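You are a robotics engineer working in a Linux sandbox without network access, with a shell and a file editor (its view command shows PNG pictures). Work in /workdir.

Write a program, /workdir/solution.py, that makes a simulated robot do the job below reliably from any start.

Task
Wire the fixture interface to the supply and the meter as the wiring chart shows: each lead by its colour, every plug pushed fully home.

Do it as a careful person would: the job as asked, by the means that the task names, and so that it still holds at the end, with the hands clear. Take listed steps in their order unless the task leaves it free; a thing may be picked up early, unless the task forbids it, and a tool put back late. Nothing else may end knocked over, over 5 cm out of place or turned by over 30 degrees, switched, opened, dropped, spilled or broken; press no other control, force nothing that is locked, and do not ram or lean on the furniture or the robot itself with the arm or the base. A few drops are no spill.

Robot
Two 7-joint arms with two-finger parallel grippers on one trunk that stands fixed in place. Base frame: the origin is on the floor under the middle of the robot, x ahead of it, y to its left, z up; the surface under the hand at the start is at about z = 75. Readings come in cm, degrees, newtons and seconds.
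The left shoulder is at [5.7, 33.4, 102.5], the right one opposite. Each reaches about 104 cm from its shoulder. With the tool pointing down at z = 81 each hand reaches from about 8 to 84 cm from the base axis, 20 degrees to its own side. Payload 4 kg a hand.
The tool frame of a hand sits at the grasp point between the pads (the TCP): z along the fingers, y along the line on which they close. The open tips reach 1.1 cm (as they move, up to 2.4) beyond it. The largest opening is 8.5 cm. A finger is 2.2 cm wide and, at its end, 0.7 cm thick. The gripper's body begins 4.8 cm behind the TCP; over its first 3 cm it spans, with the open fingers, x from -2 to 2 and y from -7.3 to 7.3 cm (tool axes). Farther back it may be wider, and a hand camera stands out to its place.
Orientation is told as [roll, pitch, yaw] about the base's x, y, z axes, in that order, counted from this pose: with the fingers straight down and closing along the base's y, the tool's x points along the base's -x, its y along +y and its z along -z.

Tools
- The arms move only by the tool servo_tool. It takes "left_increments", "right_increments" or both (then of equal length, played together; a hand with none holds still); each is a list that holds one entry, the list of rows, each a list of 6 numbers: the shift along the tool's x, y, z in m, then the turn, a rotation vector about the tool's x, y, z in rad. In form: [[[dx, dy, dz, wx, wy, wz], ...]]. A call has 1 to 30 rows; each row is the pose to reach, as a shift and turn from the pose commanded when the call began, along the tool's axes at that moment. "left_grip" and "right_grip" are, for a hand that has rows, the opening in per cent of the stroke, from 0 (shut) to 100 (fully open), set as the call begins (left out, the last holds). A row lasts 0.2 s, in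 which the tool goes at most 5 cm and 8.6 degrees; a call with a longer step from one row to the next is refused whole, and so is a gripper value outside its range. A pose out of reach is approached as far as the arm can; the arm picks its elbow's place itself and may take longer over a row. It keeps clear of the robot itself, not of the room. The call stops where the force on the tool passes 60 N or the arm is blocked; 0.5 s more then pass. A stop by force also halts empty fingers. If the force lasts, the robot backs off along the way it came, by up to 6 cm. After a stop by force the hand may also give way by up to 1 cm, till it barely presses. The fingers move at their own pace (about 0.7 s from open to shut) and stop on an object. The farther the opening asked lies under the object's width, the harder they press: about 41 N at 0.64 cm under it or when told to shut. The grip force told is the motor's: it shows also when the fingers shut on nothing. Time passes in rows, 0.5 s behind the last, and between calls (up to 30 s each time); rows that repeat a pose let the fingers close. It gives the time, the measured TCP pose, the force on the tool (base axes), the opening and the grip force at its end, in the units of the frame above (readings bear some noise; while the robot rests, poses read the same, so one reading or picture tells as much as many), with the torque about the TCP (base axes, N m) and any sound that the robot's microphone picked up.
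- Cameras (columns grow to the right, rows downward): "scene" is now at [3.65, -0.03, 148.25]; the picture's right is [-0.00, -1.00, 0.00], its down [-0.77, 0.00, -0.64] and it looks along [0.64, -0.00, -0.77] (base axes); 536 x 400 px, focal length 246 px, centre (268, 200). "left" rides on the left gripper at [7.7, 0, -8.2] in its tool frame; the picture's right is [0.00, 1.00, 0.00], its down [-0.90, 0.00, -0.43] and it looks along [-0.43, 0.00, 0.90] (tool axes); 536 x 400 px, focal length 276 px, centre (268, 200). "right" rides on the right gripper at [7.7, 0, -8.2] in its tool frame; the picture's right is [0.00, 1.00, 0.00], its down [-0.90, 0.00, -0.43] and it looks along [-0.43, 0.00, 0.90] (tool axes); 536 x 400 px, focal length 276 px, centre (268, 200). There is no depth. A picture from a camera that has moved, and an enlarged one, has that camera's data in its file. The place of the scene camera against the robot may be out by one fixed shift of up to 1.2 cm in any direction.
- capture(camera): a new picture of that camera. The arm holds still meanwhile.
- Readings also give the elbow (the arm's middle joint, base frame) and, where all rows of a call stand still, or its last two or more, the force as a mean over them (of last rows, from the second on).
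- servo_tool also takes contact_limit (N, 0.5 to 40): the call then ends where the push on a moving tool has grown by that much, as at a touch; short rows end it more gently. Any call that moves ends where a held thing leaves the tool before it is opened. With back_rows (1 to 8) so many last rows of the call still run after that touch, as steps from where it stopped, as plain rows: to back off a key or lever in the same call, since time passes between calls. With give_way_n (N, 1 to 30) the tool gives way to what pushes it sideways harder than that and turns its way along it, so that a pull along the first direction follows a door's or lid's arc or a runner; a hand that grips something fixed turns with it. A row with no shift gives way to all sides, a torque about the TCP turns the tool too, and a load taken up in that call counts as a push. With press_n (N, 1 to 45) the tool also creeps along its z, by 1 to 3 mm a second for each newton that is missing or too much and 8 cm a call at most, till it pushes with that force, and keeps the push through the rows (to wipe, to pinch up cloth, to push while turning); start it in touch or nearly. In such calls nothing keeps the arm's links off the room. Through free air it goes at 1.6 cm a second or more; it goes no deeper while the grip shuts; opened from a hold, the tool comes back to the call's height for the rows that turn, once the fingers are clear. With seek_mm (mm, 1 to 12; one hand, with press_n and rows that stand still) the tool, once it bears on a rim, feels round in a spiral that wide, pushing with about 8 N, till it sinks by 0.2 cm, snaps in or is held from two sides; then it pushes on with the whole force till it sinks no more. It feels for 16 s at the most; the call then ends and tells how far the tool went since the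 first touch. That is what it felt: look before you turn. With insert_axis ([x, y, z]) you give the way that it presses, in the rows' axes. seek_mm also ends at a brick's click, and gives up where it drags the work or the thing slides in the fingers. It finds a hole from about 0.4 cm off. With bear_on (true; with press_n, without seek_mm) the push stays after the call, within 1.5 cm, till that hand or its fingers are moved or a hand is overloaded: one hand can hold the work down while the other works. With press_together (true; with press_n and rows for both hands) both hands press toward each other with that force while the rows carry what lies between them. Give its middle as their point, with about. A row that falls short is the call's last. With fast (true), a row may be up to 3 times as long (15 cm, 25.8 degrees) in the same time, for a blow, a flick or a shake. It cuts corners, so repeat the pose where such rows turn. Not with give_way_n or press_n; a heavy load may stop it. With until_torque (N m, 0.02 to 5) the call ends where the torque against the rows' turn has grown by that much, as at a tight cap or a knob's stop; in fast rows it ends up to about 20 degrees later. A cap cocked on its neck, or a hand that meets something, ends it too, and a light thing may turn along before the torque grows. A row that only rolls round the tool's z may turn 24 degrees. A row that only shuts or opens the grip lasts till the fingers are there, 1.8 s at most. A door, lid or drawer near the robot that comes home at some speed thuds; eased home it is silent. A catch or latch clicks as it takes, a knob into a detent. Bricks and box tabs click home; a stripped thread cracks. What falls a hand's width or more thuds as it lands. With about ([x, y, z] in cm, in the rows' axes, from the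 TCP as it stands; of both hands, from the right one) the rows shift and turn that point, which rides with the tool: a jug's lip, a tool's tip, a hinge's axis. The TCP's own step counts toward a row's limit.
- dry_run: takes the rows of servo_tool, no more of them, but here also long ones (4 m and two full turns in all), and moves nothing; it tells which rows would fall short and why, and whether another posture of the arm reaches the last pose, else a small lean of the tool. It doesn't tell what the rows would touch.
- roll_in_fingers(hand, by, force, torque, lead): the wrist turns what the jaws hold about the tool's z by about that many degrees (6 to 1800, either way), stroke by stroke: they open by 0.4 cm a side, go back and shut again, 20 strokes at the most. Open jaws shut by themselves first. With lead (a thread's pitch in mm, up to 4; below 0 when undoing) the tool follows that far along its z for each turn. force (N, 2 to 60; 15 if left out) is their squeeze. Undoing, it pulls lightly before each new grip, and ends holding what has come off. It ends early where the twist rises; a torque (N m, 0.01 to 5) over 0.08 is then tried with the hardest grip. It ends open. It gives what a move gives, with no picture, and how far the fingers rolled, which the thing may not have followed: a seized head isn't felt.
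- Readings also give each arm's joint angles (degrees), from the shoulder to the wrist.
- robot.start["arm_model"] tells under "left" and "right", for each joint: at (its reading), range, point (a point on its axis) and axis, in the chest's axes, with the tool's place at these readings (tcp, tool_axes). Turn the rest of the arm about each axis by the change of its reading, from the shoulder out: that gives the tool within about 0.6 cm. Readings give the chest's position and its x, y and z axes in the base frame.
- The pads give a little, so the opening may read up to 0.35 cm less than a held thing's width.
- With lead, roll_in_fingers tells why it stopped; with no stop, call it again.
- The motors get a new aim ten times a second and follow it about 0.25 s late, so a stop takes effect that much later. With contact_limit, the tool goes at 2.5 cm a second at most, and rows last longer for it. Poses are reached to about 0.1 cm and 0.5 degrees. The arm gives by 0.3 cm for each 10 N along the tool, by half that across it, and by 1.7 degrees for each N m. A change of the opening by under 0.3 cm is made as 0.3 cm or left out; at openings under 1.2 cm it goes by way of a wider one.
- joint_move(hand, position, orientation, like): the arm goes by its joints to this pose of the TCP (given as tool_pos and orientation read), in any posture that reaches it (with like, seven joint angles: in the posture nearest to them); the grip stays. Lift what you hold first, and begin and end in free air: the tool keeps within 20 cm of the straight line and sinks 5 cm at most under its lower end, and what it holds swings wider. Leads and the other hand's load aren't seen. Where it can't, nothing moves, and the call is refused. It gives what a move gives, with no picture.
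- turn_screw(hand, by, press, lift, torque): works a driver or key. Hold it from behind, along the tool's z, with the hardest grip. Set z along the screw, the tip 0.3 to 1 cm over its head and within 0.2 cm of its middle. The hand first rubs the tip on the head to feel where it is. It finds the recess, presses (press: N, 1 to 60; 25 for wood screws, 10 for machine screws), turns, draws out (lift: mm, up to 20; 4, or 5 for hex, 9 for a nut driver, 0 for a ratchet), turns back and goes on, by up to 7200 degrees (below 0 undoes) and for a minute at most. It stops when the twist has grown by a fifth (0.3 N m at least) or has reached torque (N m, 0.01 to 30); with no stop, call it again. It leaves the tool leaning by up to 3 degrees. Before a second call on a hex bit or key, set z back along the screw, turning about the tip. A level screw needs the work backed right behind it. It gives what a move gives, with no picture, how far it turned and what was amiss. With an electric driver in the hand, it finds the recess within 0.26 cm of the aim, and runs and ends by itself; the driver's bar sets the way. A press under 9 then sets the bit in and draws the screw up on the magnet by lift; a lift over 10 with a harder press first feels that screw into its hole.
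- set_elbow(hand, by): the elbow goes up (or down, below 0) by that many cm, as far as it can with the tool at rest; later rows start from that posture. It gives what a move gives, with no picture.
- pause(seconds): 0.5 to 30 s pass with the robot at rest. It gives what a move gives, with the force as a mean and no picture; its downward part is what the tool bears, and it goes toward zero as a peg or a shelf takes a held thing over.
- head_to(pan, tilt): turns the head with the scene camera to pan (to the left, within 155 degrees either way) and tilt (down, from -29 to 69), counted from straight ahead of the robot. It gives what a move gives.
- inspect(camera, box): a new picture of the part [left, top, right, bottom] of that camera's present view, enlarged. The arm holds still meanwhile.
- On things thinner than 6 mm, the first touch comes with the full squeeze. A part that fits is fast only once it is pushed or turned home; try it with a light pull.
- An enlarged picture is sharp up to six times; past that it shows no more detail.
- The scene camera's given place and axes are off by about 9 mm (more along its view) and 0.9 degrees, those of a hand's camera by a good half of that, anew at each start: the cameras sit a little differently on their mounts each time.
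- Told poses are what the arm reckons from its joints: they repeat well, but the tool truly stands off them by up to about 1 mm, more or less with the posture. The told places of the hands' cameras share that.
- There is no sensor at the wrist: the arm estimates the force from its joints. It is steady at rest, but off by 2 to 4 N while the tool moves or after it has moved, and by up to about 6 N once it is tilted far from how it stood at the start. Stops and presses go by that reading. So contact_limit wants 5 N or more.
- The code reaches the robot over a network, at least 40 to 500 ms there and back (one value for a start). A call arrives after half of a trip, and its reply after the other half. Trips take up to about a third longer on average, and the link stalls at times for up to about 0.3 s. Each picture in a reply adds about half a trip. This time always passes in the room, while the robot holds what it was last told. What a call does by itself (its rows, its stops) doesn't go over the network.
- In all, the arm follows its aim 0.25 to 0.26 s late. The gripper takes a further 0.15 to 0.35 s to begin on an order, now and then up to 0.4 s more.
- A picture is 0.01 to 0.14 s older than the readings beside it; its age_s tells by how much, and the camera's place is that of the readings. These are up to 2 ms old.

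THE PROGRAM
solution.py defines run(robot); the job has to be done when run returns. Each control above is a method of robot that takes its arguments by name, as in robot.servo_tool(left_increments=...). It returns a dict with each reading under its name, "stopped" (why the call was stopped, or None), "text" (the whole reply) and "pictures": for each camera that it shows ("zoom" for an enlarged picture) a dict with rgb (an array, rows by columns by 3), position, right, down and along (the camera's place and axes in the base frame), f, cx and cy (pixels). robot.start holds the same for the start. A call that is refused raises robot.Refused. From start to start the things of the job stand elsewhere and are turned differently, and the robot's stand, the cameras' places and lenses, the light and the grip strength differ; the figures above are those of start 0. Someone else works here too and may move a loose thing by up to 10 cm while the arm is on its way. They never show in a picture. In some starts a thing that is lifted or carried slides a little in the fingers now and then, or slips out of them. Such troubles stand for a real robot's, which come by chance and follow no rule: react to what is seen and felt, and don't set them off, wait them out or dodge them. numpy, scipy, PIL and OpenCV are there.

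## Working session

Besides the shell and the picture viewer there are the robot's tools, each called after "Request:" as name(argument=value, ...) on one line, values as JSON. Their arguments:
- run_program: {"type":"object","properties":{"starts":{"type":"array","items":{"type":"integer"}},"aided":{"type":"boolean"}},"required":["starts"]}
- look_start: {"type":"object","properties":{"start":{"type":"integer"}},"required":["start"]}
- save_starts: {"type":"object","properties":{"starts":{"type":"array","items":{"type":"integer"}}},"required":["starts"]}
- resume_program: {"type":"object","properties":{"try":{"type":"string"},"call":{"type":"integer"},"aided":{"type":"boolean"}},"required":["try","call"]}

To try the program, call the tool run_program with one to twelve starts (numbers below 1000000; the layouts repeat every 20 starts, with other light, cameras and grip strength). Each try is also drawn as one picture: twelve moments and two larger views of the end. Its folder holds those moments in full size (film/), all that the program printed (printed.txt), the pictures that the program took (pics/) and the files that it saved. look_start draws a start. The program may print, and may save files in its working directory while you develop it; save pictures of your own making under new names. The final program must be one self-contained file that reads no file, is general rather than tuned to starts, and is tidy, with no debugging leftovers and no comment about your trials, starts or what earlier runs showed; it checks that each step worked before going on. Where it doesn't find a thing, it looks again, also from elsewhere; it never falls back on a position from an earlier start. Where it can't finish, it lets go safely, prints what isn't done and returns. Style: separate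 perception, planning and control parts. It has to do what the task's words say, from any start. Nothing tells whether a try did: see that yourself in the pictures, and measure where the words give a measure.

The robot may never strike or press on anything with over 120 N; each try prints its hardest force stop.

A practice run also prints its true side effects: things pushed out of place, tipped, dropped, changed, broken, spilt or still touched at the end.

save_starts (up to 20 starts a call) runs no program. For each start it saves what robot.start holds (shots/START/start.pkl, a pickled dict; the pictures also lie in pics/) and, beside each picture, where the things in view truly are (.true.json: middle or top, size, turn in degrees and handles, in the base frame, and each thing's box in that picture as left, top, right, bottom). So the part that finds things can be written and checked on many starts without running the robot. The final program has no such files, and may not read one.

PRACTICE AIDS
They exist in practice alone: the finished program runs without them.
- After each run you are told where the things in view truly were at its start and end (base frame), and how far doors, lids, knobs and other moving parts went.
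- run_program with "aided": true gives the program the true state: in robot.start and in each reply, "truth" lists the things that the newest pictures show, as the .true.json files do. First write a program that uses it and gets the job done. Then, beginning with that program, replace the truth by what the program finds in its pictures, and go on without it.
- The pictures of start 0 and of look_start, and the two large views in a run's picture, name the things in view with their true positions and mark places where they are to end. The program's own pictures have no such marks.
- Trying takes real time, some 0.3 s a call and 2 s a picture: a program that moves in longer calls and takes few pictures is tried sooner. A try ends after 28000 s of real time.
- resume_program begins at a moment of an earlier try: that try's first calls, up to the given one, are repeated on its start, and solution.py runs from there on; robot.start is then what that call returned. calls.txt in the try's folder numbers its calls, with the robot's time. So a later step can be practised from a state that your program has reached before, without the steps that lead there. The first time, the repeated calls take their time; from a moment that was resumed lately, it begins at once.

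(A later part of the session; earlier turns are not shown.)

```bash
cd /workdir; python dev/sum.py runs/029_*; tail -qn2 runs/029_*/printed.txt
```

```text
== 029_start10 | bla l40 r38 P P | ora pick('0', '52', '6') l38 r38 P P | red l38! LAY_DOWN LET_HANG pick('0', '46', '6') l19! LAY_DOWN LET_HANG l39 r40 P P | yel <the left hand can't get to where it was sent> REGROUP l35 r37 P P | blu r38 l38 P P | gre r39 l38 P P | whi r38 l38q.74 P P z0.01q.57 | pur r39 l38 P P  FINAL done 8 not home []  grip 23 elbows 39 short 19 t ('1092.0', '1019')
== 029_start11 | bla l38 r37 P P | ora l38 r39 P P | red l38 r38 P P | yel l39 r37 P P | blu r39 l37 P P | gre r38 l38 P P | whi r38 l39 P P | pur r39 l38 P P  FINAL done 8 not home []  grip 35 elbows 17 short 3 t ('759.6', '733')
== 029_start5 | bla l39 r37w1.72 P PNOSNAP z0.22q.63 ROCKT | ora l38 r38 P P | red l42 r38 P P | yel l38 r37 P P | blu r38 l45 P P | gre r39 l41 P P | whi r38 l36 P P | pur r43 l42 P P  FINAL done 8 not home []  grip 29 elbows 17 short 1 t ('782.7', '760')
== 029_start6 | bla l39 r34 P P | ora pick('0', '46', '12') l44! LAY_DOWN LET_HANG pick('0', '46', '6') l44 r38 P P | red l38 r37 P P | yel l39 r36 P P | blu r38 l38 P P | gre r39 l39 P P | whi pick('0', '15', '-12') LAY_DOWN r32 l40 P P | pur r38 l38 P P  FINAL done 8 not home []  grip 42 elbows 21 short 1 t ('977.1', '855')
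== 029_start8 | bla l38 r37 P P | ora l39 r39 P P | red l38 r38 P P | yel l38 r37 P P | blu r39 l40 P P | gre r38 l38 P P | whi pick('0', '52', '-6') r38 l38 P P | pur r39 l42 P P  FINAL done 8 not home []  grip 25 elbows 18 short 0 t ('899.2', '797')
== 029_start9 | bla l38 r38 P P | ora l39 r35 P P | red l39 r37 P P | yel l39 r38 P P | blu r39 l38 P P | gre r39 l37 P P | whi r39 l37 P P | pur r39 l40 P P  FINAL done 8 not home ['black']  grip 35 elbows 16 short 1 t ('777.8', '752')
yellow lead: the left hand can't get to where it was sent
All leads are in and home.
All leads are in and home.
All leads are in and home.
All leads are in and home.
All leads are in and home.
Not done: black.
```

```bash
cd /workdir && wc -l parts/*.py && cat dev/build.sh && cat parts/p00_head.py parts/p10_geometry.py
```

```text
   69 parts/p00_head.py
  153 parts/p10_geometry.py
  172 parts/p20_sockets.py
  249 parts/p30_plugs.py
   65 parts/p40_chart.py
  166 parts/p50_planning.py
  247 parts/p60_control.py
  410 parts/p70_job.py
 1531 total
#!/bin/bash
# usage: build.sh [overlay files...]
cd /workdir; cat parts/p*.py "$@" > solution.py; python -m py_compile solution.py && wc -l solution.py
"""Wires the fixture interface to the supply and the meter as the wiring chart shows."""

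from contextlib import suppress
from copy import copy
from dataclasses import dataclass
from itertools import permutations, product

import cv2
import numpy as np
from scipy import ndimage
from scipy.optimize import least_squares, linear_sum_assignment
from scipy.spatial.distance import cdist
from scipy.spatial.transform import Rotation
from scipy.special import erf

UP = np.array([0.0, 0.0, 1.0])

# Sockets and boxes (all lengths in cm)
SOCKET_COUNTS = {"interface": 10, "supply": 4, "meter": 4}
INSTRUMENT_SIDES = {"supply": 1, "meter": -1}
SOCKET_PITCH = 3.4
HOLE_RADIUS, BRASS_RADIUS, COLLAR_RADIUS = 0.21, 0.47, 0.83
BOX_HEIGHT = 4.8
BENCH_GUESS, STRIP_AHEAD = 75.0, 10.8
CHART_BEHIND, CHART_LEAN, DOT_RADIUS = 9.0, 15.0, 0.6

# How far a camera may sit off on its mount (cm, rad), and a joint off its zero (rad)
FAULT_SPREAD = np.r_[np.full(3, 0.6), np.full(3, 0.012), np.full(7, 0.0015)]
RING_NOISE = 0.025

# Plugs and leads
BODY_LENGTH, BODY_WIDTH, BODY_ROUNDING = 2.75, 1.3, 0.2
PIN_LENGTH, BOOT_LENGTH = 1.4, 0.85
HANGING_LENGTH, CORD_BEND = 27.7, 2.0
PIN_RADIUS, BOOT_RADII = 0.17, (0.43, 0.3)
TIP = np.array([0.0, 0.0, BODY_LENGTH / 2 + PIN_LENGTH])
HUES = {"red": (2, 10), "orange": (26, 10), "yellow": (52, 13), "green": (139, 28), "blue": (219, 18),
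        "purple": (267, 20)}
COLOURS = (*HUES, "black", "white")

# How far a guess of a plug's pose may be off: shifts (cm) and turns (degrees) in the plug's axes
LYING_SPREAD = np.array([0.05, 2.0, 2.0, 30.0, 2.0, 2.0])
PROPPED_SPREAD = np.array([0.6, 2.0, 2.0, 30.0, 15.0, 15.0])
SEATED_SPREAD = np.array([0.06, 0.06, 1.0, 2.0, 2.0, 10.0])
HANGING_SPREAD = np.array([3.0, 3.0, 3.0, 6.0, 6.0, 30.0])
HELD_SPREAD = np.array([1.0, 0.08, 1.0, 1.0, 10.0, 4.0])
EDGE_NOISE, VIEW_DISAGREEMENT = 0.05, 0.04
SURE = 0.55

# How far a plug may be seen to stand out (cm) and still be home, or still have its pin in the hole
HOME, IN_HOLE = 0.32, 1.05

# The robot
PLAIN_POSTURE = (-15.0, 12.0, -15.0, 85.0, 2.0, 85.0)
SHOULDER_TO_WRIST, WRIST_TO_TOOL = 73.5, 31.0
STROKE, PAD_HALF_WIDTH, PAD_TIP = 8.5, 1.1, 2.4
USUAL_SLANT, USUAL_HOLD = 38.0, np.array([-0.05, 0.0, 2.1])
CATCH_AZIMUTH = 205
PICK_OPENING, CATCH_OPENING, RELEASE_OPENING = 2.6, 3.9, 2.3
PUSH, ARM_STIFFNESS = 24.0, 25.0
ROCKING = [(0, 0)] * 2 + [(0, -2), (0, -4), (2, -2.5), (2.5, 0), (2, 2.5), (0, 4), (-2, 2.5), (-2.5, 0), (-2, -2.5),
                          (0, -6), (0, 0), (0, 6), (0, 0)]
ROW_CM, ROW_DEGREES, ROWS_PER_CALL = 4.2, 7.5, 30


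class Setback(Exception):
    """A step didn't work; the job may still be taken up again from what the senses tell."""


# ============================================================================
# Geometry
# ============================================================================

def unit(v):
    v = np.asarray(v, float)
    return v / np.linalg.norm(v, axis=-1, keepdims=True)


def level(azimuth):
    """The level unit vector with this azimuth (degrees from the base's x)."""
    a = np.radians(azimuth)
    return np.array([np.cos(a), np.sin(a), 0.0])


def azimuth_of(v):
    return float(np.degrees(np.arctan2(v[1], v[0])))


def wrap(degrees):
    return (degrees + 180.0) % 360.0 - 180.0


def ramp(value, none, full):
    return np.clip((value - none) / (full - none), 0.0, 1.0)


def axes_from(z, x):
    """Axes (as columns) with this z, and their x as near to the given one as may be."""
    z = unit(z)
    x = unit(np.asarray(x, float) - z * (z @ x))
    return np.column_stack([x, np.cross(z, x), z])


@dataclass
class Pose:
    at: np.ndarray
    axes: np.ndarray

    def shifted(self, shift):
        return Pose(self.at + shift, self.axes)

    def to_base(self, points):
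        return self.at + np.asarray(points, float) @ self.axes.T

    def to_tool(self, points):
        return (np.asarray(points, float) - self.at) @ self.axes

    def carrying(self, other):
        """The pose in the base frame of something that has the pose `other` in this frame."""
        return Pose(self.to_base(other.at), self.axes @ other.axes)

    def seeing(self, other):
        """The pose in this frame of something that has the pose `other` in the base frame."""
        return Pose(self.to_tool(other.at), self.axes.T @ other.axes)

    def nudged(self, change):
        """Shifted by three numbers (cm) and turned by three more (rad), all in its own axes."""
        return self.carrying(Pose(np.asarray(change[:3], float), Rotation.from_rotvec(change[3:]).as_matrix()))

    def gap(self, other):
        """Distance (cm) and angle (degrees) to another pose."""
        return (float(np.linalg.norm(other.at - self.at)),
                float(np.degrees(Rotation.from_matrix(self.axes.T @ other.axes).magnitude())))


def stance(at, azimuth, lean=0.0, roll=0.0):
    """A tool pose with the camera toward `azimuth`, the hand leaning that way by `lean`, rolled about that line."""
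    return Pose(np.asarray(at, float),
                Rotation.from_euler("ZXY", [azimuth, roll, lean], degrees=True).as_matrix() * [1, -1, -1])


def stance_angles(pose):
    """Azimuth, lean and roll of a tool pose."""
    return Rotation.from_matrix(pose.axes * [1, -1, -1]).as_euler("ZXY", degrees=True)[[0, 2, 1]]


def plane_grid(centre, half, step, first=(1, 0, 0), second=(0, 1, 0)):
    """Points of a rectangle, `step` apart, as an array of rows and columns."""
    a, b = (np.arange(-round(h / step), round(h / step) + 1) * step for h in half)
    return (np.asarray(centre, float) + a[:, None, None] * np.asarray(first, float)
            + b[None, :, None] * np.asarray(second, float))


ORIGIN = Pose(np.zeros(3), np.eye(3))


class Linkage:
    """The joints of an arm."""

    def __init__(self, start, name):
        model = start["arm_model"][name]
        chest = Pose(np.array(start["chest position"], float), np.array(start["chest axes"], float).T)
        self.angles, self.points = np.array(model["at"], float), chest.to_base(model["point"])
        self.axes = unit(np.array(model["axis"], float) @ chest.axes.T)

    def twists(self, angles):
        """For each joint, the shift and turn (as for Pose.nudged at the origin) that a radian of it gives the hand."""
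        link, twists = ORIGIN, []
        for point, axis, change in zip(self.points, self.axes, np.radians(angles - self.angles)):
            twists.append(np.r_[np.cross(link.to_base(point), link.axes @ axis), link.axes @ axis])
            turn = Rotation.from_rotvec(axis * change).as_matrix()
            link = link.carrying(Pose(point - turn @ point, turn))
        return np.array(twists)


class View:
    """A picture and its pinhole camera.

    `faults` put the told camera right: a shift and a turn on its mount, then the zero errors of the seven joints
    that carry it, whose `twists` are those of the moment of the picture.
    """

    def __init__(self, picture, faults=np.zeros(13), twists=np.zeros((7, 6))):
        self.rgb = np.asarray(picture["rgb"], np.float32)
        told = Rotation.from_matrix(np.column_stack([picture[k] for k in ("right", "down", "along")]))
        self.told, self.twists = Pose(np.asarray(picture["position"], float), told.as_matrix()), twists
        self.f = float(picture["f"])
        self.centre = np.array([picture["cx"], picture["cy"]], float) - 0.5
        self.size = np.array(self.rgb.shape[1::-1])
        self.correct(faults)

    def correct(self, faults):
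        pose = ORIGIN.nudged(faults[6:] @ self.twists).carrying(self.told).nudged(faults[:6])
        self.at, self.axes = pose.at, pose.axes
        return self

    def project(self, points):
        d = (np.asarray(points, float) - self.at) @ self.axes
        return self.centre + self.f * d[..., :2] / np.maximum(d[..., 2:], 1e-3)

    def ray(self, pixels):
        flat = (np.asarray(pixels, float) - self.centre) / self.f
        return unit(np.concatenate([flat, np.ones(flat.shape[:-1] + (1,))], -1) @ self.axes.T)

    def on_plane(self, pixels, point, normal=UP):
        d = self.ray(pixels)
        return self.at + d * ((np.asarray(point) - self.at) @ normal / (d @ normal))[..., None]

    def shows(self, points):
        pixels = self.project(points)
        return np.all((pixels >= 0) & (pixels <= self.size - 1), axis=-1)

    def sample(self, points, image=None):
        """The picture's values at a grid of points; zero where it doesn't show them."""
        pixels = np.clip(self.project(points), -1e4, 1e4).astype(np.float32)
        return cv2.remap(self.rgb if image is None else image, pixels[..., 0], pixels[..., 1],
                         cv2.INTER_LINEAR, borderMode=cv2.BORDER_CONSTANT)

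    def pixel_size(self, point):
        return float(np.linalg.norm(np.asarray(point) - self.at)) / self.f
```

```bash
cd /workdir && cat parts/p70_job.py
```

```text
# ============================================================================
# The job
# ============================================================================

def find_boxes(machine):
    """The socket rows as the scene camera shows them."""
    for (pan, tilt), radius in product(((0, 50), (0, 58), (20, 50), (-20, 50)), (22, 16)):
        machine.turn_head(pan, tilt)
        for ahead, across in ((0, 0), (0, 14), (0, -14), (-14, 0), (14, 0)):
            point = level(pan) * (58 + ahead) + level(pan + 90) * across + UP * (BENCH_GUESS + BOX_HEIGHT)
            rows = find_rows(find_rings(machine.look("scene", point, radius), point, (30, 36), 0.08))
            if rows:
                return rows
    raise Setback("the sockets of the interface, the supply and the meter weren't found")


def survey(machine):
    """Measures the socket rows with all cameras, which also tells the faults of the cameras and the arms."""
    machine.allow_for({camera: np.zeros_like(faults) for camera, faults in machine.faults.items()})
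    for hand in machine.hands.values():
        machine.unwind(hand, waiting_stance(hand, 230))
        machine.move({hand: waiting_stance(hand, 230)}, slack=6)
    rows = find_boxes(machine)
    view = machine.look("scene", Bench(rows).middle, 16)
    sightings = [("scene", view, *match_sockets(view, all_sockets(rows), 1.0))]
    for hand in machine.hands.values():
        slack = 3.2
        for azimuth, lean, across in ((200, -5, 0), (185, 34, -7), (195, 28, 7), (275, -30, 4), (390, -18, 6),
                                      (450, 10, 2), (450, 30, 9)):
            bench = Bench(rows)
            point = bench.middle + bench.interface.left * hand.side * across - bench.interface.back
            machine.move({hand: machine.viewing(hand, point, hand.side * azimuth, lean, 28)}, slack=10)
            view = machine.capture(hand.name)
            indices, pixels = match_sockets(view, all_sockets(rows), slack)
            if len(indices) >= 8:
                sightings.append((hand.name, view, indices, pixels))
                rows, faults, miss = adjust(rows, machine.faults, sightings)
                machine.allow_for(faults)
                slack = 1.6
        machine.move({hand: waiting_stance(hand, 450)}, slack=6)
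        machine.move({hand: waiting_stance(hand, 270)}, slack=6)
        if sum(camera == hand.name for camera, *_ in sightings) < 4 or miss > RING_NOISE:
            raise Setback(f"the {hand.name} camera's views of the sockets don't agree")
    return Bench(rows)


def read_wiring(machine, bench):
    """The leads that the chart asks for; notes where the chart stands."""
    frame = chart_frame(bench.rows)
    for nearer, radius, across in product((0, -5, 5), (17, 14, 20), (0, 6, -6)):
        tried = frame.nudged([0, across, nearer, 0, 0, 0])
        reading = read_chart(machine.look("scene", tried.at, radius), tried)
        if reading:
            leads, bench.chart = reading
            return leads
    raise Setback("the wiring chart couldn't be read")


class Patching:
    """Puts in one lead. The hand on its side (near) serves the instrument, the other (far) the interface."""

    def __init__(self, machine, bench, lead, done):
        self.machine, self.bench, self.lead, self.colour = machine, bench, lead, lead.colour
        self.side = INSTRUMENT_SIDES[lead.instrument]
        self.near, self.far = (machine.left, machine.right)[::self.side]
        self.hands = (self.far, self.near)
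        self.boxes = {self.near: lead.instrument, self.far: "interface"}
        self.free = {box: [k for k in range(SOCKET_COUNTS[box]) if all(other.sockets.get(box) != k for other in done)]
                     for box in lead.sockets}
        self.place = bench.hanging_place(self.side)
        self.tried_plugs, self.plugged_in = [], False

    def socket(self, hand):
        return self.bench.rows[self.boxes[hand]].sockets()[self.lead.sockets[self.boxes[hand]]]

    def azimuth(self, hand):
        """The side from which a hand comes to its socket: the instrument's end, or the interface's front."""
        return self.bench.rows[self.boxes[hand]].heading + (self.side * 90 if hand is self.near else 180)

    def run(self, attempts=18):
        """Goes on from whatever the hands hold, after much trouble from the bench again; tells whether it worked."""
        for attempt in range(attempts):
            try:
                if attempt % 5 == 4:
                    self.lay_down()
                self.advance()
            except Setback as setback:
                print(f"{self.colour} lead: {setback}")
                self.regroup()
            if self.plugged_in:
                return True
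        self.give_up()
        return False

    def advance(self):
        """Takes the lead as far as its sockets, or till a plug turns out to lie badly in the fingers."""
        near, far = self.near, self.far
        if not near.hold and not far.hold:
            self.pick_up()
        if not near.hold or not 15 < slant_of(near.hold) < 55:
            return self.lay_down()
        if not far.hold:
            self.hoist(near, self.dangling_stance())
            self.catch()
        if not self.measure_hold(near) or not ready_for_socket(near.hold, 47):
            return self.lay_down()
        if not self.measure_hold(far) or not ready_for_socket(far.hold, 55):
            return self.let_hang()
        return self.plug_in()

    # --- from the bench into the near hand

    def waiting_stance(self, hand):
        return waiting_stance(hand, 270) if hand is self.near else waiting_stance(hand, 200, 25)

    def stand_by(self, hands):
        """Takes empty hands up and aside; they turn far only there, upright."""
        goals = {hand: self.waiting_stance(hand) for hand in hands if not hand.is_at(self.waiting_stance(hand))}
        unturned = {hand: stance(goal.at, stance_angles(hand.pose)[0]) for hand, goal in goals.items()
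                    if hand.side * hand.numbers(hand.pose)[3] > 330}
        if unturned:
            self.machine.move(goals | unturned, slack=4)
        if goals:
            self.machine.move(goals, slack=4)

    def search(self):
        """The lead's plugs on the bench, each with a penalty for being hard to take or having failed before."""
        machine, bench, found = self.machine, self.bench, []
        scene = [("scene", 30, 6, 20), ("scene", 0, -10, 16), ("scene", 30, 20, 13), ("scene", 30, -6, 13),
                 ("scene", 42, 6, 16)]
        own = [(self.near.name, across, back, 25) for across, back in ((30, -5), (30, 15), (42, 5), (5, -8))]
        for camera, across, back, radius in scene + own:
            point = bench.beside(self.side, across, back)
            if len(found) >= (2 if camera == "scene" or self.tried_plugs else 1):
                break
            if camera != "scene":
                machine.move({self.near: machine.viewing(self.near, point, self.side * 270, -15, 36)},
                             openings={self.near: STROKE}, slack=10)
            view = machine.look(camera, point, radius)
            for seen in find_lying(view, self.colour, bench.height):
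                at = seen.pose.at
                if seen.quality > SURE and bench.open_to(view, at) \
                        and all(np.linalg.norm(at - plug.at) > 1.2 for plug, _ in found):
                    tries = sum(np.linalg.norm(at - tried) < 1 for tried in self.tried_plugs)
                    found.append((seen.pose, 25 * crowding(view, self.colour, seen.pose) + 4 * tries
                                  + 5 * ramp(seen.quality, SURE + 0.2, SURE)))
        if not found:
            raise Setback("it isn't to be seen on the bench")
        return found

    def pick_up(self):
        machine, hand, height = self.machine, self.near, self.bench.height
        self.stand_by(self.hands)
        options = ranked_picks(self.bench, hand, self.search())

        def over(rise):
            return hand.within_reach(pick.tool(plug, height).shifted(UP * rise), 1.0)

        for plug, pick in options[:25]:
            if machine.reaches(hand, [over(18), over(0)]):
                break
        else:
            raise Setback("its plugs can't be reached")
        self.tried_plugs.append(plug.at)
        machine.move({hand: over(18)}, openings={hand: PICK_OPENING}, slack=3)
        for rise in (9, 2.5):
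            machine.move({hand: over(rise)})
            seen = find_resting(machine.look(hand.name, plug.at, 4), self.colour, plug, height, hand.fingers())
            if seen.quality < SURE:
                raise Setback("the plug isn't where it was seen")
            if seen.pose.axes[:, 2] @ plug.axes[:, 2] < 0:
                pick.turn = 180 - pick.turn
            plug = seen.pose
        machine.travel({hand: over(0)}, pace=0.2, contact_limit=12)
        machine.grip(hand, plug)
        machine.move({hand: over(8)}, pace=0.5, slack=3)

    # --- the other plug, hanging, into the far hand

    def dangling_stance(self):
        return self.near.within_reach(dangling(self.near.hold, self.place, self.side * 410))

    def hoist(self, hand, goal):
        """Lifts the lead till its other plug is clear of everything, and only then carries it."""
        if not hand.is_at(goal):
            azimuth, lean, _ = stance_angles(hand.pose)
            across, back = self.bench.place_of(hand.pose.at)
            top = np.r_[hand.pose.at[:2], self.place[2] + HANGING_LENGTH - 3 + 6 * (abs(across) < 18 and back > -6)]
            self.machine.move({hand: hand.within_reach(stance(top, azimuth, max(lean, -15)))}, pace=0.6, slack=4)
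            self.machine.move({hand: goal}, pace=0.7, slack=2)

    def let_hang(self):
        """The far hand lets go of its plug near where it will hang from the near one."""
        machine, far = self.machine, self.far
        machine.move(self.meeting(4), pace=0.7, slack=2.5)
        machine.move({far: backed_off(placing(far.hold.at, self.place, self.side * CATCH_AZIMUTH, 45), 3, 4)},
                     pace=0.6, slack=3)
        machine.move({self.near: self.dangling_stance()}, pace=0.6, slack=2)
        machine.let_go([far], CATCH_OPENING)
        machine.move({far: backed_off(far.pose, 7)}, pace=0.4, slack=4)

    def watch_hanging(self):
        """Looks down at the hanging plug till it is at rest; gives the last view and the plug's pose."""
        machine, hand = self.machine, self.far
        for turn, lean in ((15, 25), (0, 10), (25, 35)):
            tool = machine.viewing(hand, self.place, self.side * (CATCH_AZIMUTH + turn), lean, 28)
            if hand.pose.gap(tool)[0] > 25:
                machine.move({hand: backed_off(tool, 8, 3)}, openings={hand: CATCH_OPENING}, slack=6)
            machine.move({hand: tool}, openings={hand: CATCH_OPENING}, slack=10)
            places, misses = [], 0
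            while misses < 4 and len(places) < 24:
                machine.wait(0.5 + 0.25 * (len(places) % 2))
                view = machine.look(hand.name, self.place, 8)
                seen = find_hanging(view, self.colour, self.place)
                if seen.quality < SURE:
                    misses += 1
                    continue
                places.append(seen.pose.at)
                if len(places) >= 3 and np.ptp(view.project(places[-3:]), axis=0).max() \
                        * view.pixel_size(seen.pose.at) < 0.15:
                    return view, seen.pose
        raise Setback("the other plug isn't seen to hang at rest")

    def catch(self):
        machine, hand, azimuth = self.machine, self.far, self.side * CATCH_AZIMUTH
        above, plug = self.watch_hanging()
        machine.move({hand: backed_off(catching(hand, plug, azimuth), 7)}, slack=2)
        views = [above, machine.look(hand.name, plug.at, 4.5)]
        upright = Pose(plug.at, axes_from(-UP, plug.axes[:, 0]))
        seen = best_of(fit_plug(views, self.colour, upright.shifted(unit(plug.at - above.at) * farther),
                                HANGING_SPREAD, hand.fingers()) for farther in (0, -0.8, 0.8))
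        if seen.quality < SURE:
            raise Setback("the hanging plug isn't where it was seen")
        machine.move({hand: catching(hand, seen.pose, azimuth)}, pace=0.4)
        machine.grip(hand, seen.pose)
        machine.move({hand: hand.pose.shifted(UP * 5)}, pace=0.4, slack=3)

    # --- both plugs into their sockets

    def meeting(self, near_above):
        """Poses that hold both plugs side by side over the open bench, the near one this much above the other."""
        row, middle = self.bench.interface, self.place + UP * 11
        middle[1] = np.clip(middle[1], -27, 27)
        apart = (row.back + row.left * self.side) * 3.5 + UP * near_above / 2
        return {hand: holding(hand.hold, self.azimuth(hand), point)
                for hand, point in ((self.near, middle + apart), (self.far, middle - apart))}

    def measure_hold(self, shown):
        """A hand shows its plug from the side to the other's camera; tells whether it was seen how the plug lies."""
        machine, looker = self.machine, self.far if shown is self.near else self.near
        for drop in (3.6, 7.0, 1.6):
            machine.move(self.meeting(-drop if shown is self.near else drop), pace=0.7, slack=2.5)
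            views = [machine.look(hand.name, shown.plug.at, 3.8) for hand in (looker, shown)]
            seen = find_held(views, self.colour, shown.pose, shown.width, shown.hold)
            if seen.quality > SURE + 0.05:
                shown.hold = shown.pose.seeing(seen.pose)
                return True
        return False

    def over_sockets(self, up, out):
        return {hand: backed_off(holding(hand.hold, self.azimuth(hand), self.socket(hand), TIP), out, up)
                for hand in self.hands}

    def come_over_sockets(self):
        """Brings the pins right over their sockets, having looked whether the boxes still stand where they stood."""
        machine, rows = self.machine, self.bench.rows
        machine.move(self.over_sockets(14, 3), pace=0.7, slack=2)
        for hand, box in self.boxes.items():
            rows[box] = track_row(machine.capture(hand.name), rows, box, self.free[box])
        if not all(hand.is_at(goal) for hand, goal in self.over_sockets(14, 3).items()):
            machine.move(self.over_sockets(14, 3), pace=0.7, slack=2)
        machine.move(self.over_sockets(1.6, 3), pace=0.6, slack=2, contact_limit=20)
        for up in (1.0, 0.6):
            machine.move(self.over_sockets(up, 0), pace=0.3, contact_limit=20)

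    def see_protrusion(self, hand):
        """How far the plug stands out of the hand's socket, as its camera shows; None if it shows no plug there."""
        socket = self.socket(hand)
        seen = find_seated(self.machine.look(hand.name, socket + UP * 2, 4), self.colour, socket,
                           self.azimuth(hand), hand.fingers())
        return protrusion(seen.pose, socket) if seen.quality > SURE - 0.1 else None

    def grip_standing(self, hand, standing_out):
        """Takes the plug that stands in the hand's socket."""
        plug = Pose(self.socket(hand) + UP * (BODY_LENGTH / 2 + standing_out),
                    axes_from(-UP, level(self.azimuth(hand))))
        self.machine.move({hand: placing(USUAL_HOLD, plug.at, self.azimuth(hand), USUAL_SLANT)}, pace=0.3,
                          contact_limit=12)
        self.machine.grip(hand, plug)

    def push_home(self, hand):
        """Pushes the held plug home; one that sticks part way in is rocked."""
        if self.machine.press_down(hand):
            return
        standing_out = self.see_protrusion(hand)
        if standing_out is None or standing_out > IN_HOLE:
            raise Setback("the pin didn't find its socket")
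        if standing_out > HOME / 2 and not self.machine.rock_down(hand, self.socket(hand)):
            raise Setback("the plug doesn't go home")

    def leave(self, hands):
        self.machine.let_go(hands, RELEASE_OPENING)
        self.machine.move({hand: backed_off(hand.pose, 5, 1.5) for hand in hands}, pace=0.3, slack=3)

    def plug_in(self):
        self.come_over_sockets()
        for hand in self.hands:
            self.push_home(hand)
        self.plugged_in = True
        self.leave(self.hands)
        for hand in self.hands:
            standing_out = self.see_protrusion(hand)
            if standing_out is not None and standing_out > HOME:
                self.grip_standing(hand, standing_out)
                self.machine.rock_down(hand, self.socket(hand))
                self.leave([hand])
        self.machine.move({hand: backed_off(hand.pose, 3, 16) for hand in self.hands}, pace=0.7, slack=6)

    # --- after trouble

    def regroup(self):
        """Gets the hands up and clear as far as they will go, with whatever they still hold."""
        machine, height = self.machine, self.bench.height
        holders, empty = ([hand for hand in self.hands if bool(hand.hold) == holds] for holds in (True, False))
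        if holders and min(hand.pose.at[2] for hand in holders) < height + 18:
            with suppress(Setback):
                for rise, pace in ((3, 0.15), (11, 0.6)):
                    machine.travel({hand: hand.pose.shifted(UP * rise) for hand in holders}, pace)
        for hand in empty:
            with suppress(Setback):
                machine.set_fingers({hand: max(hand.width, PICK_OPENING)})
                if hand.pose.at[2] < height + 30:
                    machine.travel({hand: backed_off(hand.pose, 6 * (hand.pose.at[2] > height + 6), 2)}, pace=0.4)
                    machine.travel({hand: hand.pose.shifted(UP * max(4, height + 25 - hand.pose.at[2]))}, pace=1.0)
        for hand in empty:
            with suppress(Setback):
                self.stand_by([hand])
            machine.unwind(hand, self.waiting_stance(hand))

    def lay_down(self):
        """Lays a held lead out straight on the free strip of bench in front of the interface."""
        machine, bench = self.machine, self.bench
        if self.near.hold and self.far.hold:
            self.let_hang()
        for hand in [hand for hand in self.hands if hand.hold]:
            other = self.far if hand is self.near else self.near
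            machine.move({other: waiting_stance(other, other.side * other.numbers(other.pose)[3])}, slack=4)
            azimuth = bench.interface.heading + hand.side * (270 if slant_of(hand.hold) > 0 else 450)
            first, last = (bench.beside(hand.side, across, -STRIP_AHEAD) for across in (14, -8))
            self.hoist(hand, dangling(hand.hold, first + UP * 11, azimuth))
            machine.wait(3)
            machine.move({hand: dangling(hand.hold, first + UP * 2, azimuth)}, pace=0.4, slack=2)
            low = laying(hand.hold, last, azimuth)
            machine.move({hand: low.shifted(UP * 14 + (first - last) * 0.2)}, pace=0.4, slack=3)
            machine.move({hand: low.shifted(UP * 2)}, pace=0.4, slack=2, contact_limit=20)
            machine.travel({hand: low}, pace=0.2, contact_limit=12)
            machine.let_go([hand], PICK_OPENING)
            machine.move({hand: hand.pose.shifted(UP * 22)}, pace=0.6, slack=6)

    def give_up(self):
        """Leaves the lead on the bench, and the hands empty and aside."""
        for _ in range(3):
            with suppress(Setback):
                self.lay_down()
            self.regroup()
        self.machine.let_go(self.hands, PICK_OPENING)


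def not_home(machine, bench, leads):
    """The leads of which the scene camera doesn't show both plugs home in their sockets."""
    failed = []
    for box, row in bench.rows.items():
        view = machine.look("scene", row.middle + UP, 0.6 * row.half_length + 5)
        bare = find_rings(view, row.middle, (4, row.half_length + 2))
        for lead in [lead for lead in leads if box in lead.sockets]:
            socket = row.sockets()[lead.sockets[box]]
            seen = find_seated(view, lead.colour, socket, row.heading)
            if np.any(cdist(bare[bare[:, 3] > 0.85, :3], [socket]) < 0.5) or seen.quality < SURE - 0.1 \
                    or protrusion(seen.pose, socket) > HOME + 0.1:
                failed.append(lead)
    return [lead for lead in leads if lead in failed]


def prepare(machine, attempts=3):
    """The bench and the leads that the chart asks for, or None."""
    for _ in range(attempts):
        try:
            bench = survey(machine)
            return bench, working_order(read_wiring(machine, bench))
        except Setback as setback:
            print(f"survey: {setback}")
    return None


def run(robot):
    machine = Machine(robot)
    prepared = prepare(machine)
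    if not prepared:
        print("Not done: no lead is put in.")
        return
    (bench, leads), done = prepared, []
    for lead in leads:
        patching = Patching(machine, bench, lead, done)
        if patching.run():
            done.append(lead)
    with suppress(Setback):
        machine.move({hand: waiting_stance(hand, hand.side * hand.numbers(hand.pose)[3])
                      for hand in machine.hands.values()}, slack=10)
    missing = [lead for lead in leads if lead not in done] + not_home(machine, bench, done)
    print(f"Not done: {', '.join(lead.colour for lead in missing)}." if missing else "All leads are in and home.")
```

```bash
cd /workdir && cat parts/p50_planning.py parts/p60_control.py
```

```text
# ============================================================================
# Planning. Azimuths are those for a lead on the left; `side` mirrors them for the right.
# ============================================================================

HAND_SHAPE = np.array([[x, y, z] for xs, ys, z in [
    ((-1.1, 1.1), (-2.0, 2.0), 2.3), ((-1.3, 1.3), (-3.2, 3.2), -0.5), ((-2, 2), (-5.5, 0, 5.5), -4.8),
    ((-4, 4, 7, 10), (-3, 3), -7), ((-4, 4, 10), (-4, 4), -11), ((-5, 5), (-5, 5), -20)]
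    for x in xs for y in ys])


@dataclass
class Bench:
    """Where the boxes stand, and the places that follow from it."""
    rows: dict
    chart: Pose = None

    @property
    def interface(self):
        return self.rows["interface"]

    @property
    def height(self):
        return self.interface.middle[2] - BOX_HEIGHT

    @property
    def middle(self):
        return np.mean([self.interface.middle, np.mean([self.rows[box].middle for box in INSTRUMENT_SIDES], 0)], 0)

    def boxes(self):
        return [block(row.frame, [0 if box == "interface" else 2.0, 0, -BOX_HEIGHT / 2],
                      [4.2 if box == "interface" else 5.7, row.half_length + 2.9, BOX_HEIGHT / 2])
                for box, row in self.rows.items()]

    def obstacles(self):
        """The boxes, the plugs that may stand on them, and the chart."""
        return [*self.boxes(), block(self.chart, [-5, 0, -6], [16, 19, 5]),
                *(block(row.frame, [0, 0, 3], [1, row.half_length + 1, 3]) for row in self.rows.values())]

    def beside(self, side, across, back):
        """A point of the bench top, counted from the middle of the interface."""
        row = self.interface
        return row.middle + row.left * side * across + row.back * back - UP * BOX_HEIGHT

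    def place_of(self, point):
        """How far a point lies to the left of the interface's middle, and how far behind it."""
        return (point - self.interface.middle) @ np.column_stack([self.interface.left, self.interface.back])

    def open_to(self, view, point):
        """Whether a point lies on the part of the bench that this job takes up, with no box in the view's way."""
        across, back = self.place_of(point)
        return abs(across) < 48 and -22 < back < 36 and not any(box.hides(view.at, point) for box in self.boxes())

    def hanging_place(self, side):
        """Where a lead's free plug is let hang: over open bench, in reach of both hands."""
        return self.beside(side, 25, np.clip(52 - self.interface.middle[0], -4, 6)) + UP * 11


def working_order(leads):
    """Each instrument from its inner socket outward, so that the hand at work leans over empty sockets only."""
    return sorted(leads, key=lambda lead: (-INSTRUMENT_SIDES[lead.instrument],
                                           -INSTRUMENT_SIDES[lead.instrument] * lead.instrument_socket))


def waiting_stance(hand, azimuth, across=38):
    return stance([44, hand.side * across, 110], hand.side * azimuth)


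def over_bench(tool, height):
    """A tool pose moved up or down till its finger tips just clear a level."""
    tips = tool.to_base(list(product((-PAD_HALF_WIDTH, PAD_HALF_WIDTH), (-1.7, 1.7), [PAD_TIP])))
    return tool.shifted(UP * (height + 0.12 - tips[:, 2].min()))


@dataclass
class Pick:
    """A way to take a lying plug by its sides: the camera toward the pin or turned from it, pitched and rolled."""
    turn: float
    pitch: float
    roll: float

    @property
    def cost(self):
        """Only the flat grip from behind leaves the plug ready for its socket."""
        ready = not self.turn and self.pitch >= 46
        return (52 - self.pitch) / 30 + abs(self.roll) / 5 if ready else 3 + self.turn / 180 + abs(self.roll) / 4

    def tool(self, plug, height):
        azimuth = azimuth_of(plug.axes[:, 2]) + self.turn
        behind = plug.at - level(azimuth) * 2.03 * np.sin(np.radians(self.pitch))
        tool = over_bench(stance(behind, azimuth, -self.pitch, self.roll), max(height, plug.at[2] - BODY_WIDTH / 2))
        sideways = level(azimuth + 90)
        return tool.shifted(sideways * tool.to_tool(plug.at)[1] / (sideways @ tool.axes[:, 1]))


def ranked_picks(bench, hand, found):
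    """Plugs, and the ways to take them that are in reach and clear of the boxes; the best first."""
    obstacles, options = bench.obstacles(), []
    for (plug, penalty), *angles in product(found, (0, 180), (52, 46, 30, 15, 0), (0, 6, -6, 12, -12)):
        pick = Pick(*angles)
        tool = pick.tool(plug, bench.height)
        room = min(obstacle.distance(tool.to_base(HAND_SHAPE)).min() for obstacle in obstacles)
        spare = SHOULDER_TO_WRIST - hand.stretch(tool)
        if room > 0.3 and spare > 1.0 and hand.seam_distance(tool) > 15:
            options.append((pick.cost + penalty + 0.3 / room + 0.3 / spare, plug, pick))
    return [option[1:] for option in sorted(options, key=lambda option: option[0])]


def slant_of(hold):
    """The angle between a held plug and the fingers: the hand leans by that much when the pin points down."""
    return float(np.degrees(np.arctan2(hold.axes[0, 2], hold.axes[2, 2])))


def ready_for_socket(hold, most_slant):
    """Whether a held plug can be pushed home: firmly gripped, at a fit slant, standing out from the finger tips."""
    slant = np.radians(slant_of(hold))
    along, across = hold.at @ hold.axes[:, 2], hold.at @ [-np.cos(slant), 0, np.sin(slant)]
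    finger_tips = PAD_TIP * np.cos(slant) + PAD_HALF_WIDTH * np.sin(slant) - 0.2
    return 25 < slant_of(hold) < most_slant and 0.4 < across < 2.25 \
        and finger_tips + 0.15 < along + BODY_LENGTH / 2 < 3.9


def placing(grip_point, point, azimuth, lean, roll=0.0):
    """The tool pose that has this point of the tool frame at that point of the room."""
    tool = stance([0, 0, 0], azimuth, lean, roll)
    return tool.shifted(point - tool.to_base(grip_point))


def holding(hold, azimuth, point, part=np.zeros(3)):
    """The tool pose that has the held plug pin down, or as nearly as is handy, with this part of it at a point."""
    return placing(hold.to_base(part), point, azimuth, np.clip(slant_of(hold), 25, 55))


def dangling(hold, place, azimuth):
    """The upright tool pose from which the other plug of the held lead hangs at a place."""
    pin = stance([0, 0, 0], azimuth).carrying(hold).axes[:, 2]
    bend = np.arccos(pin[2])
    out, down = CORD_BEND * (1 - np.cos(bend)), HANGING_LENGTH - CORD_BEND * (bend - np.sin(bend))
    return placing(hold.to_base([0, 0, -BODY_LENGTH / 2 - BOOT_LENGTH]),
                   place + UP * down + level(azimuth_of(pin)) * out, azimuth, 0)


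def laying(hold, point, azimuth):
    """The tool pose that has the held plug lying on the bench at a point."""
    lean = np.clip(slant_of(hold) - np.copysign(90, slant_of(hold)), -52, 15)
    return over_bench(placing(hold.at, point, azimuth, lean), point[2] + 0.15)


def catching(hand, plug, usual, leeway=20):
    """The tool pose that takes a hanging plug, by its flat sides as far as the hand may turn from `usual`.

    A steeper hand than the usual one would push the cord aside.
    """
    def tool(azimuth):
        tilt = np.degrees(np.arcsin(plug.axes[:, 2] @ level(azimuth)))
        return placing(USUAL_HOLD, plug.at, azimuth, np.clip(USUAL_SLANT - tilt, 40, 52))

    square = np.clip((azimuth_of(plug.axes[:, 0]) - usual + 45) % 90 - 45, -leeway, leeway)
    tools = [tool(usual + turn) for turn in sorted(np.linspace(-leeway, leeway, 9), key=lambda turn: abs(turn - square))]
    return next((tool for tool in tools if hand.stretch(tool) < SHOULDER_TO_WRIST - 1.5), min(tools, key=hand.stretch))


def backed_off(tool, out, up=0.0):
    """A tool pose moved level toward the side that the hand leans to, and up."""
    return tool.shifted(level(stance_angles(tool)[0]) * out * np.sign(stance_angles(tool)[1]) + UP * up)


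# ============================================================================
# Control: hands and cameras
# ============================================================================

class Hand:
    """One arm: its readings, and how the plug lies in its fingers."""

    def __init__(self, start, name, side):
        self.name, self.side, self.linkage = name, side, Linkage(start, name)
        self.shoulder = self.linkage.points[1]
        self.zero_errors, self.hold = np.zeros(7), None
        self.note(start)

    def note(self, reply):
        if f"{self.name}_tool_pos" in reply:
            turn = Rotation.from_euler("xyz", reply[f"{self.name}_orientation"], degrees=True).as_matrix()
            self.told = Pose(np.array(reply[f"{self.name}_tool_pos"], float), turn * [-1, 1, -1])
            self.width, self.push = float(reply[f"{self.name}_width"]), float(reply[f"{self.name}_force"][2])
            self.elbow = np.array(reply[f"{self.name}_elbow"], float)
            self.twists = self.linkage.twists(np.array(reply[f"{self.name}_joint angles"], float))

    @property
    def pose(self):
        return ORIGIN.nudged(self.zero_errors @ self.twists).carrying(self.told)

    @property
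    def plug(self):
        return self.pose.carrying(self.hold)

    def fingers(self):
        return finger_blocks(self.pose, self.width)

    def is_at(self, goal, slack=1.0):
        distance, angle = self.pose.gap(goal)
        return distance < slack and angle < 4 * slack

    def elbow_drop(self):
        """How far the elbow has swung down from its highest place: in cm, and in degrees."""
        arm = unit(self.pose.to_base([0, 0, -WRIST_TO_TOOL]) - self.shoulder)
        bend = np.cross(arm, np.cross(self.elbow - self.shoulder, arm))
        highest = np.linalg.norm(bend) * np.hypot(*arm[:2])
        return float(highest - bend[2]), float(np.degrees(np.arccos(np.clip(bend[2] / highest, -1, 1))))

    def seam(self, pose):
        """The azimuth of the camera (mirrored for the right hand) that the last joint can't turn it through."""
        return 140 + self.side * azimuth_of(pose.at - self.shoulder)

    def seam_distance(self, pose):
        return abs(wrap(self.side * stance_angles(pose)[0] - self.seam(pose)))

    def numbers(self, pose):
        """Place, azimuth, lean and roll; the azimuth is counted the way round that the last joint can go."""
        (azimuth, lean, roll), seam = stance_angles(pose), self.seam(pose)
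        return np.r_[pose.at, self.side * ((self.side * azimuth - seam) % 360 + seam), lean, roll]

    def stretch(self, pose):
        """How far the wrist would be from the shoulder."""
        return float(np.linalg.norm(pose.to_base([0, 0, -WRIST_TO_TOOL]) - self.shoulder))

    def within_reach(self, pose, spare=1.5):
        """The pose, drawn toward the shoulder as far as the arm's length asks for."""
        wrist = pose.to_base([0, 0, -WRIST_TO_TOOL]) - self.shoulder
        allowed = np.sqrt(max((SHOULDER_TO_WRIST - spare) ** 2 - wrist[2] ** 2, 0))
        return pose.shifted(-level(azimuth_of(wrist)) * max(0.0, np.hypot(*wrist[:2]) - allowed))

    def way(self, start, goal, shares):
        """Poses at these shares of the way from one pose to another."""
        a, b = self.numbers(start), self.numbers(goal)
        return [self.within_reach(stance(n[:3], *n[3:]), 0.7) for n in a + np.outer(shares, b - a)]

    def rows_needed(self, goal):
        change = self.numbers(goal) - self.numbers(self.pose)
        return max(np.linalg.norm(change[:3]) / ROW_CM, np.linalg.norm(change[3:]) / ROW_DEGREES)

    def rows(self, poses):
        steps = [self.pose.seeing(pose) for pose in poses]
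        return [[np.r_[step.at / 100, Rotation.from_matrix(step.axes).as_rotvec()].tolist() for step in steps]]


def eased_shares(full_rows):
    """Shares of a way, row by row, that begin and end gently."""
    count = int(np.ceil(full_rows)) + 2
    middles = np.arange(count) + 0.5
    speeds = np.minimum(1.0, np.minimum(middles, count - middles) / 2)
    return np.cumsum(speeds) / speeds.sum() if count > 3 else np.array([0.5, 1.0])


class Machine:
    """The robot's controls, in terms of poses and views."""

    def __init__(self, robot):
        self.robot = robot
        self.left, self.right = Hand(robot.start, "left", 1), Hand(robot.start, "right", -1)
        self.hands = {"left": self.left, "right": self.right}
        self.faults = {camera: np.zeros(13) for camera in ("scene", "left", "right")}
        self.whole = {camera: self.view(camera, robot.start["pictures"][camera]) for camera in self.faults}
        self.camera_in_tool = {name: hand.told.seeing(self.whole[name].told) for name, hand in self.hands.items()}

    def allow_for(self, faults):
        self.faults = faults
        for name, hand in self.hands.items():
            hand.zero_errors = faults[name][6:]

    def call(self, control, **arguments):
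        try:
            reply = getattr(self.robot, control)(**arguments)
        except self.robot.Refused as refusal:
            raise Setback(f"{control} was refused: {refusal}") from refusal
        for hand in self.hands.values():
            hand.note(reply)
        return reply

    def servo(self, poses, openings=(), **options):
        """One call that takes each hand through its list of poses."""
        for hand, way in poses.items():
            options[f"{hand.name}_increments"] = hand.rows(way)
        for hand, opening in dict(openings).items():
            options[f"{hand.name}_grip"] = min(100.0, 100 * opening / STROKE)
        reply = self.call("servo_tool", **options)
        self.check_holds()
        return reply

    def check_holds(self):
        lost = [hand for hand in self.hands.values() if hand.hold and hand.width < 0.6 * BODY_WIDTH]
        for hand in lost:
            hand.hold = None
        if lost:
            raise Setback("a plug slipped out of the fingers")

    def travel(self, goals, pace, openings=(), **options):
        """Takes the hands toward their goals together; gives the last reply."""
        starts = {hand: hand.pose for hand in goals}
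        length = max(hand.rows_needed(goal) for hand, goal in goals.items()) / pace
        calls = max(1, int(np.ceil(length / (ROWS_PER_CALL - 3))))
        for call in range(calls):
            shares = (call + np.r_[eased_shares(length / calls), 1.0]) / calls
            ways = {hand: hand.way(starts[hand], goal, shares) for hand, goal in goals.items()}
            reply = self.servo(ways, openings, **options)
            if reply["stopped"] or not all(hand.is_at(way[-1]) for hand, way in ways.items()):
                break
        return reply

    def move(self, goals, pace=1.0, openings=(), slack=1.0, **options):
        """Takes the hands to their goals, or within `slack` of them, and keeps the elbows up and out of the way."""
        for allowed in (1.0, slack):
            stopped = self.travel(goals, pace, openings, **options)["stopped"]
            if stopped:
                raise Setback("a move was stopped: " + stopped)
            late = [hand for hand, goal in goals.items() if not hand.is_at(hand.within_reach(goal, 0.7), allowed)]
            for hand in self.hands.values() if late else goals:
                drop, swing = hand.elbow_drop()
                if swing > (10 if late else 22):
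                    self.call("set_elbow", hand=hand.name, by=drop + 1)
            if not late:
                return
        raise Setback(f"the {late[0].name} hand can't get to where it was sent")

    def unwind(self, hand, goal):
        """Takes a hand to an upright pose by its joints, if it can, which leaves the arm in its plain posture."""
        last_joint = hand.seam(goal) + 220 - hand.side * hand.numbers(goal)[3]
        orientation = Rotation.from_matrix(goal.axes * [-1, 1, -1]).as_euler("xyz", degrees=True)
        with suppress(Setback):
            self.call("joint_move", hand=hand.name, position=goal.at.tolist(), orientation=orientation.tolist(),
                      like=[*PLAIN_POSTURE, float(np.clip(last_joint, -170, 170))])

    def reaches(self, hand, goals):
        """Whether the arm could go through these poses."""
        poses = [pose for start, goal in zip([hand.pose, *goals], goals)
                 for pose in hand.way(start, goal, np.linspace(0.125, 1, 8))]
        return "fall short" not in self.call("dry_run", **{f"{hand.name}_increments": hand.rows(poses)})["text"]

    def press_down(self, hand):
        """Feels for the hole under the held plug and pushes it in; tells whether it was heard to snap home."""
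        reply = self.servo({hand: [hand.pose] * 5}, press_n=PUSH, seek_mm=6, about=hand.hold.to_base(TIP).tolist(),
                           insert_axis=(hand.pose.axes.T @ -UP).tolist())
        if not reply["stopped"]:
            raise Setback("the pin didn't find its socket")
        return "snap" in reply["text"]

    def rock_down(self, hand, socket):
        """Pushes on a plug that sticks in its socket and rocks it meanwhile; tells whether it snapped home."""
        start, idle, sunk = hand.pose, hand.push, 0.0
        pivot, aim = Pose(socket - UP * 0.4, axes_from(UP, level(stance_angles(start)[0]))), start

        def step_to(goal):
            """The arm gives under the push, so each step counts from the last aim."""
            return self.servo({hand: [hand.pose.carrying(aim.seeing(goal))] * 3})["text"], goal

        for tilt in ROCKING:
            sunk += np.clip((PUSH - 2 - (hand.push - idle)) / ARM_STIFFNESS, -0.5, 0.6)
            text, aim = step_to(pivot.nudged([0, 0, -sunk, *np.radians(tilt), 0]).carrying(pivot.seeing(start)))
            if "snap" in text:
                break
        step_to(start.shifted(UP * (hand.pose.at[2] - start.at[2] - 0.1)))
        return "snap" in text

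    def set_fingers(self, openings):
        self.servo({hand: [hand.pose] * 3 for hand in openings}, openings)

    def grip(self, hand, plug):
        self.set_fingers({hand: 0})
        if not 0.85 * BODY_WIDTH < hand.width < 1.5 * BODY_WIDTH:
            raise Setback("the fingers didn't close on the plug")
        hand.hold = hand.pose.seeing(plug)

    def let_go(self, hands, opening):
        for hand in hands:
            hand.hold = None
        self.set_fingers({hand: opening for hand in hands})

    def wait(self, seconds):
        self.call("pause", seconds=seconds)
        self.check_holds()

    def turn_head(self, pan, tilt):
        self.call("head_to", pan=pan, tilt=tilt)
        self.capture("scene")

    def view(self, name, picture):
        return View(picture, self.faults[name], *([self.hands[name].twists] if name in self.hands else []))

    def camera(self, name):
        """The whole view of a camera as it stands now, without a new picture."""
        view = copy(self.whole[name])
        if name in self.hands:
            view.told, view.twists = self.hands[name].told.carrying(self.camera_in_tool[name]), self.hands[name].twists
        return view.correct(self.faults[name])

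    def viewing(self, hand, point, azimuth, lean, distance):
        """The tool pose from which the hand's camera looks straight at a point."""
        tool = stance([0, 0, 0], azimuth, lean)
        camera = tool.carrying(self.camera_in_tool[hand.name])
        return hand.within_reach(tool.shifted(point - camera.to_base([0, 0, distance])))

    def capture(self, name):
        self.whole[name] = self.view(name, self.call("capture", camera=name)["pictures"][name])
        return self.whole[name]

    def look(self, name, point, radius):
        """An enlarged picture of what lies within `radius` of a point."""
        view = self.camera(name)
        half = np.minimum(view.size / view.size[1] * max(radius / view.pixel_size(point), 34), view.size / 2)
        middle = np.clip(view.project(point), half, view.size - half)
        box = [int(edge) for edge in np.r_[middle - half, middle + half]]
        return self.view(name, self.call("inspect", camera=name, box=box)["pictures"]["zoom"])
```

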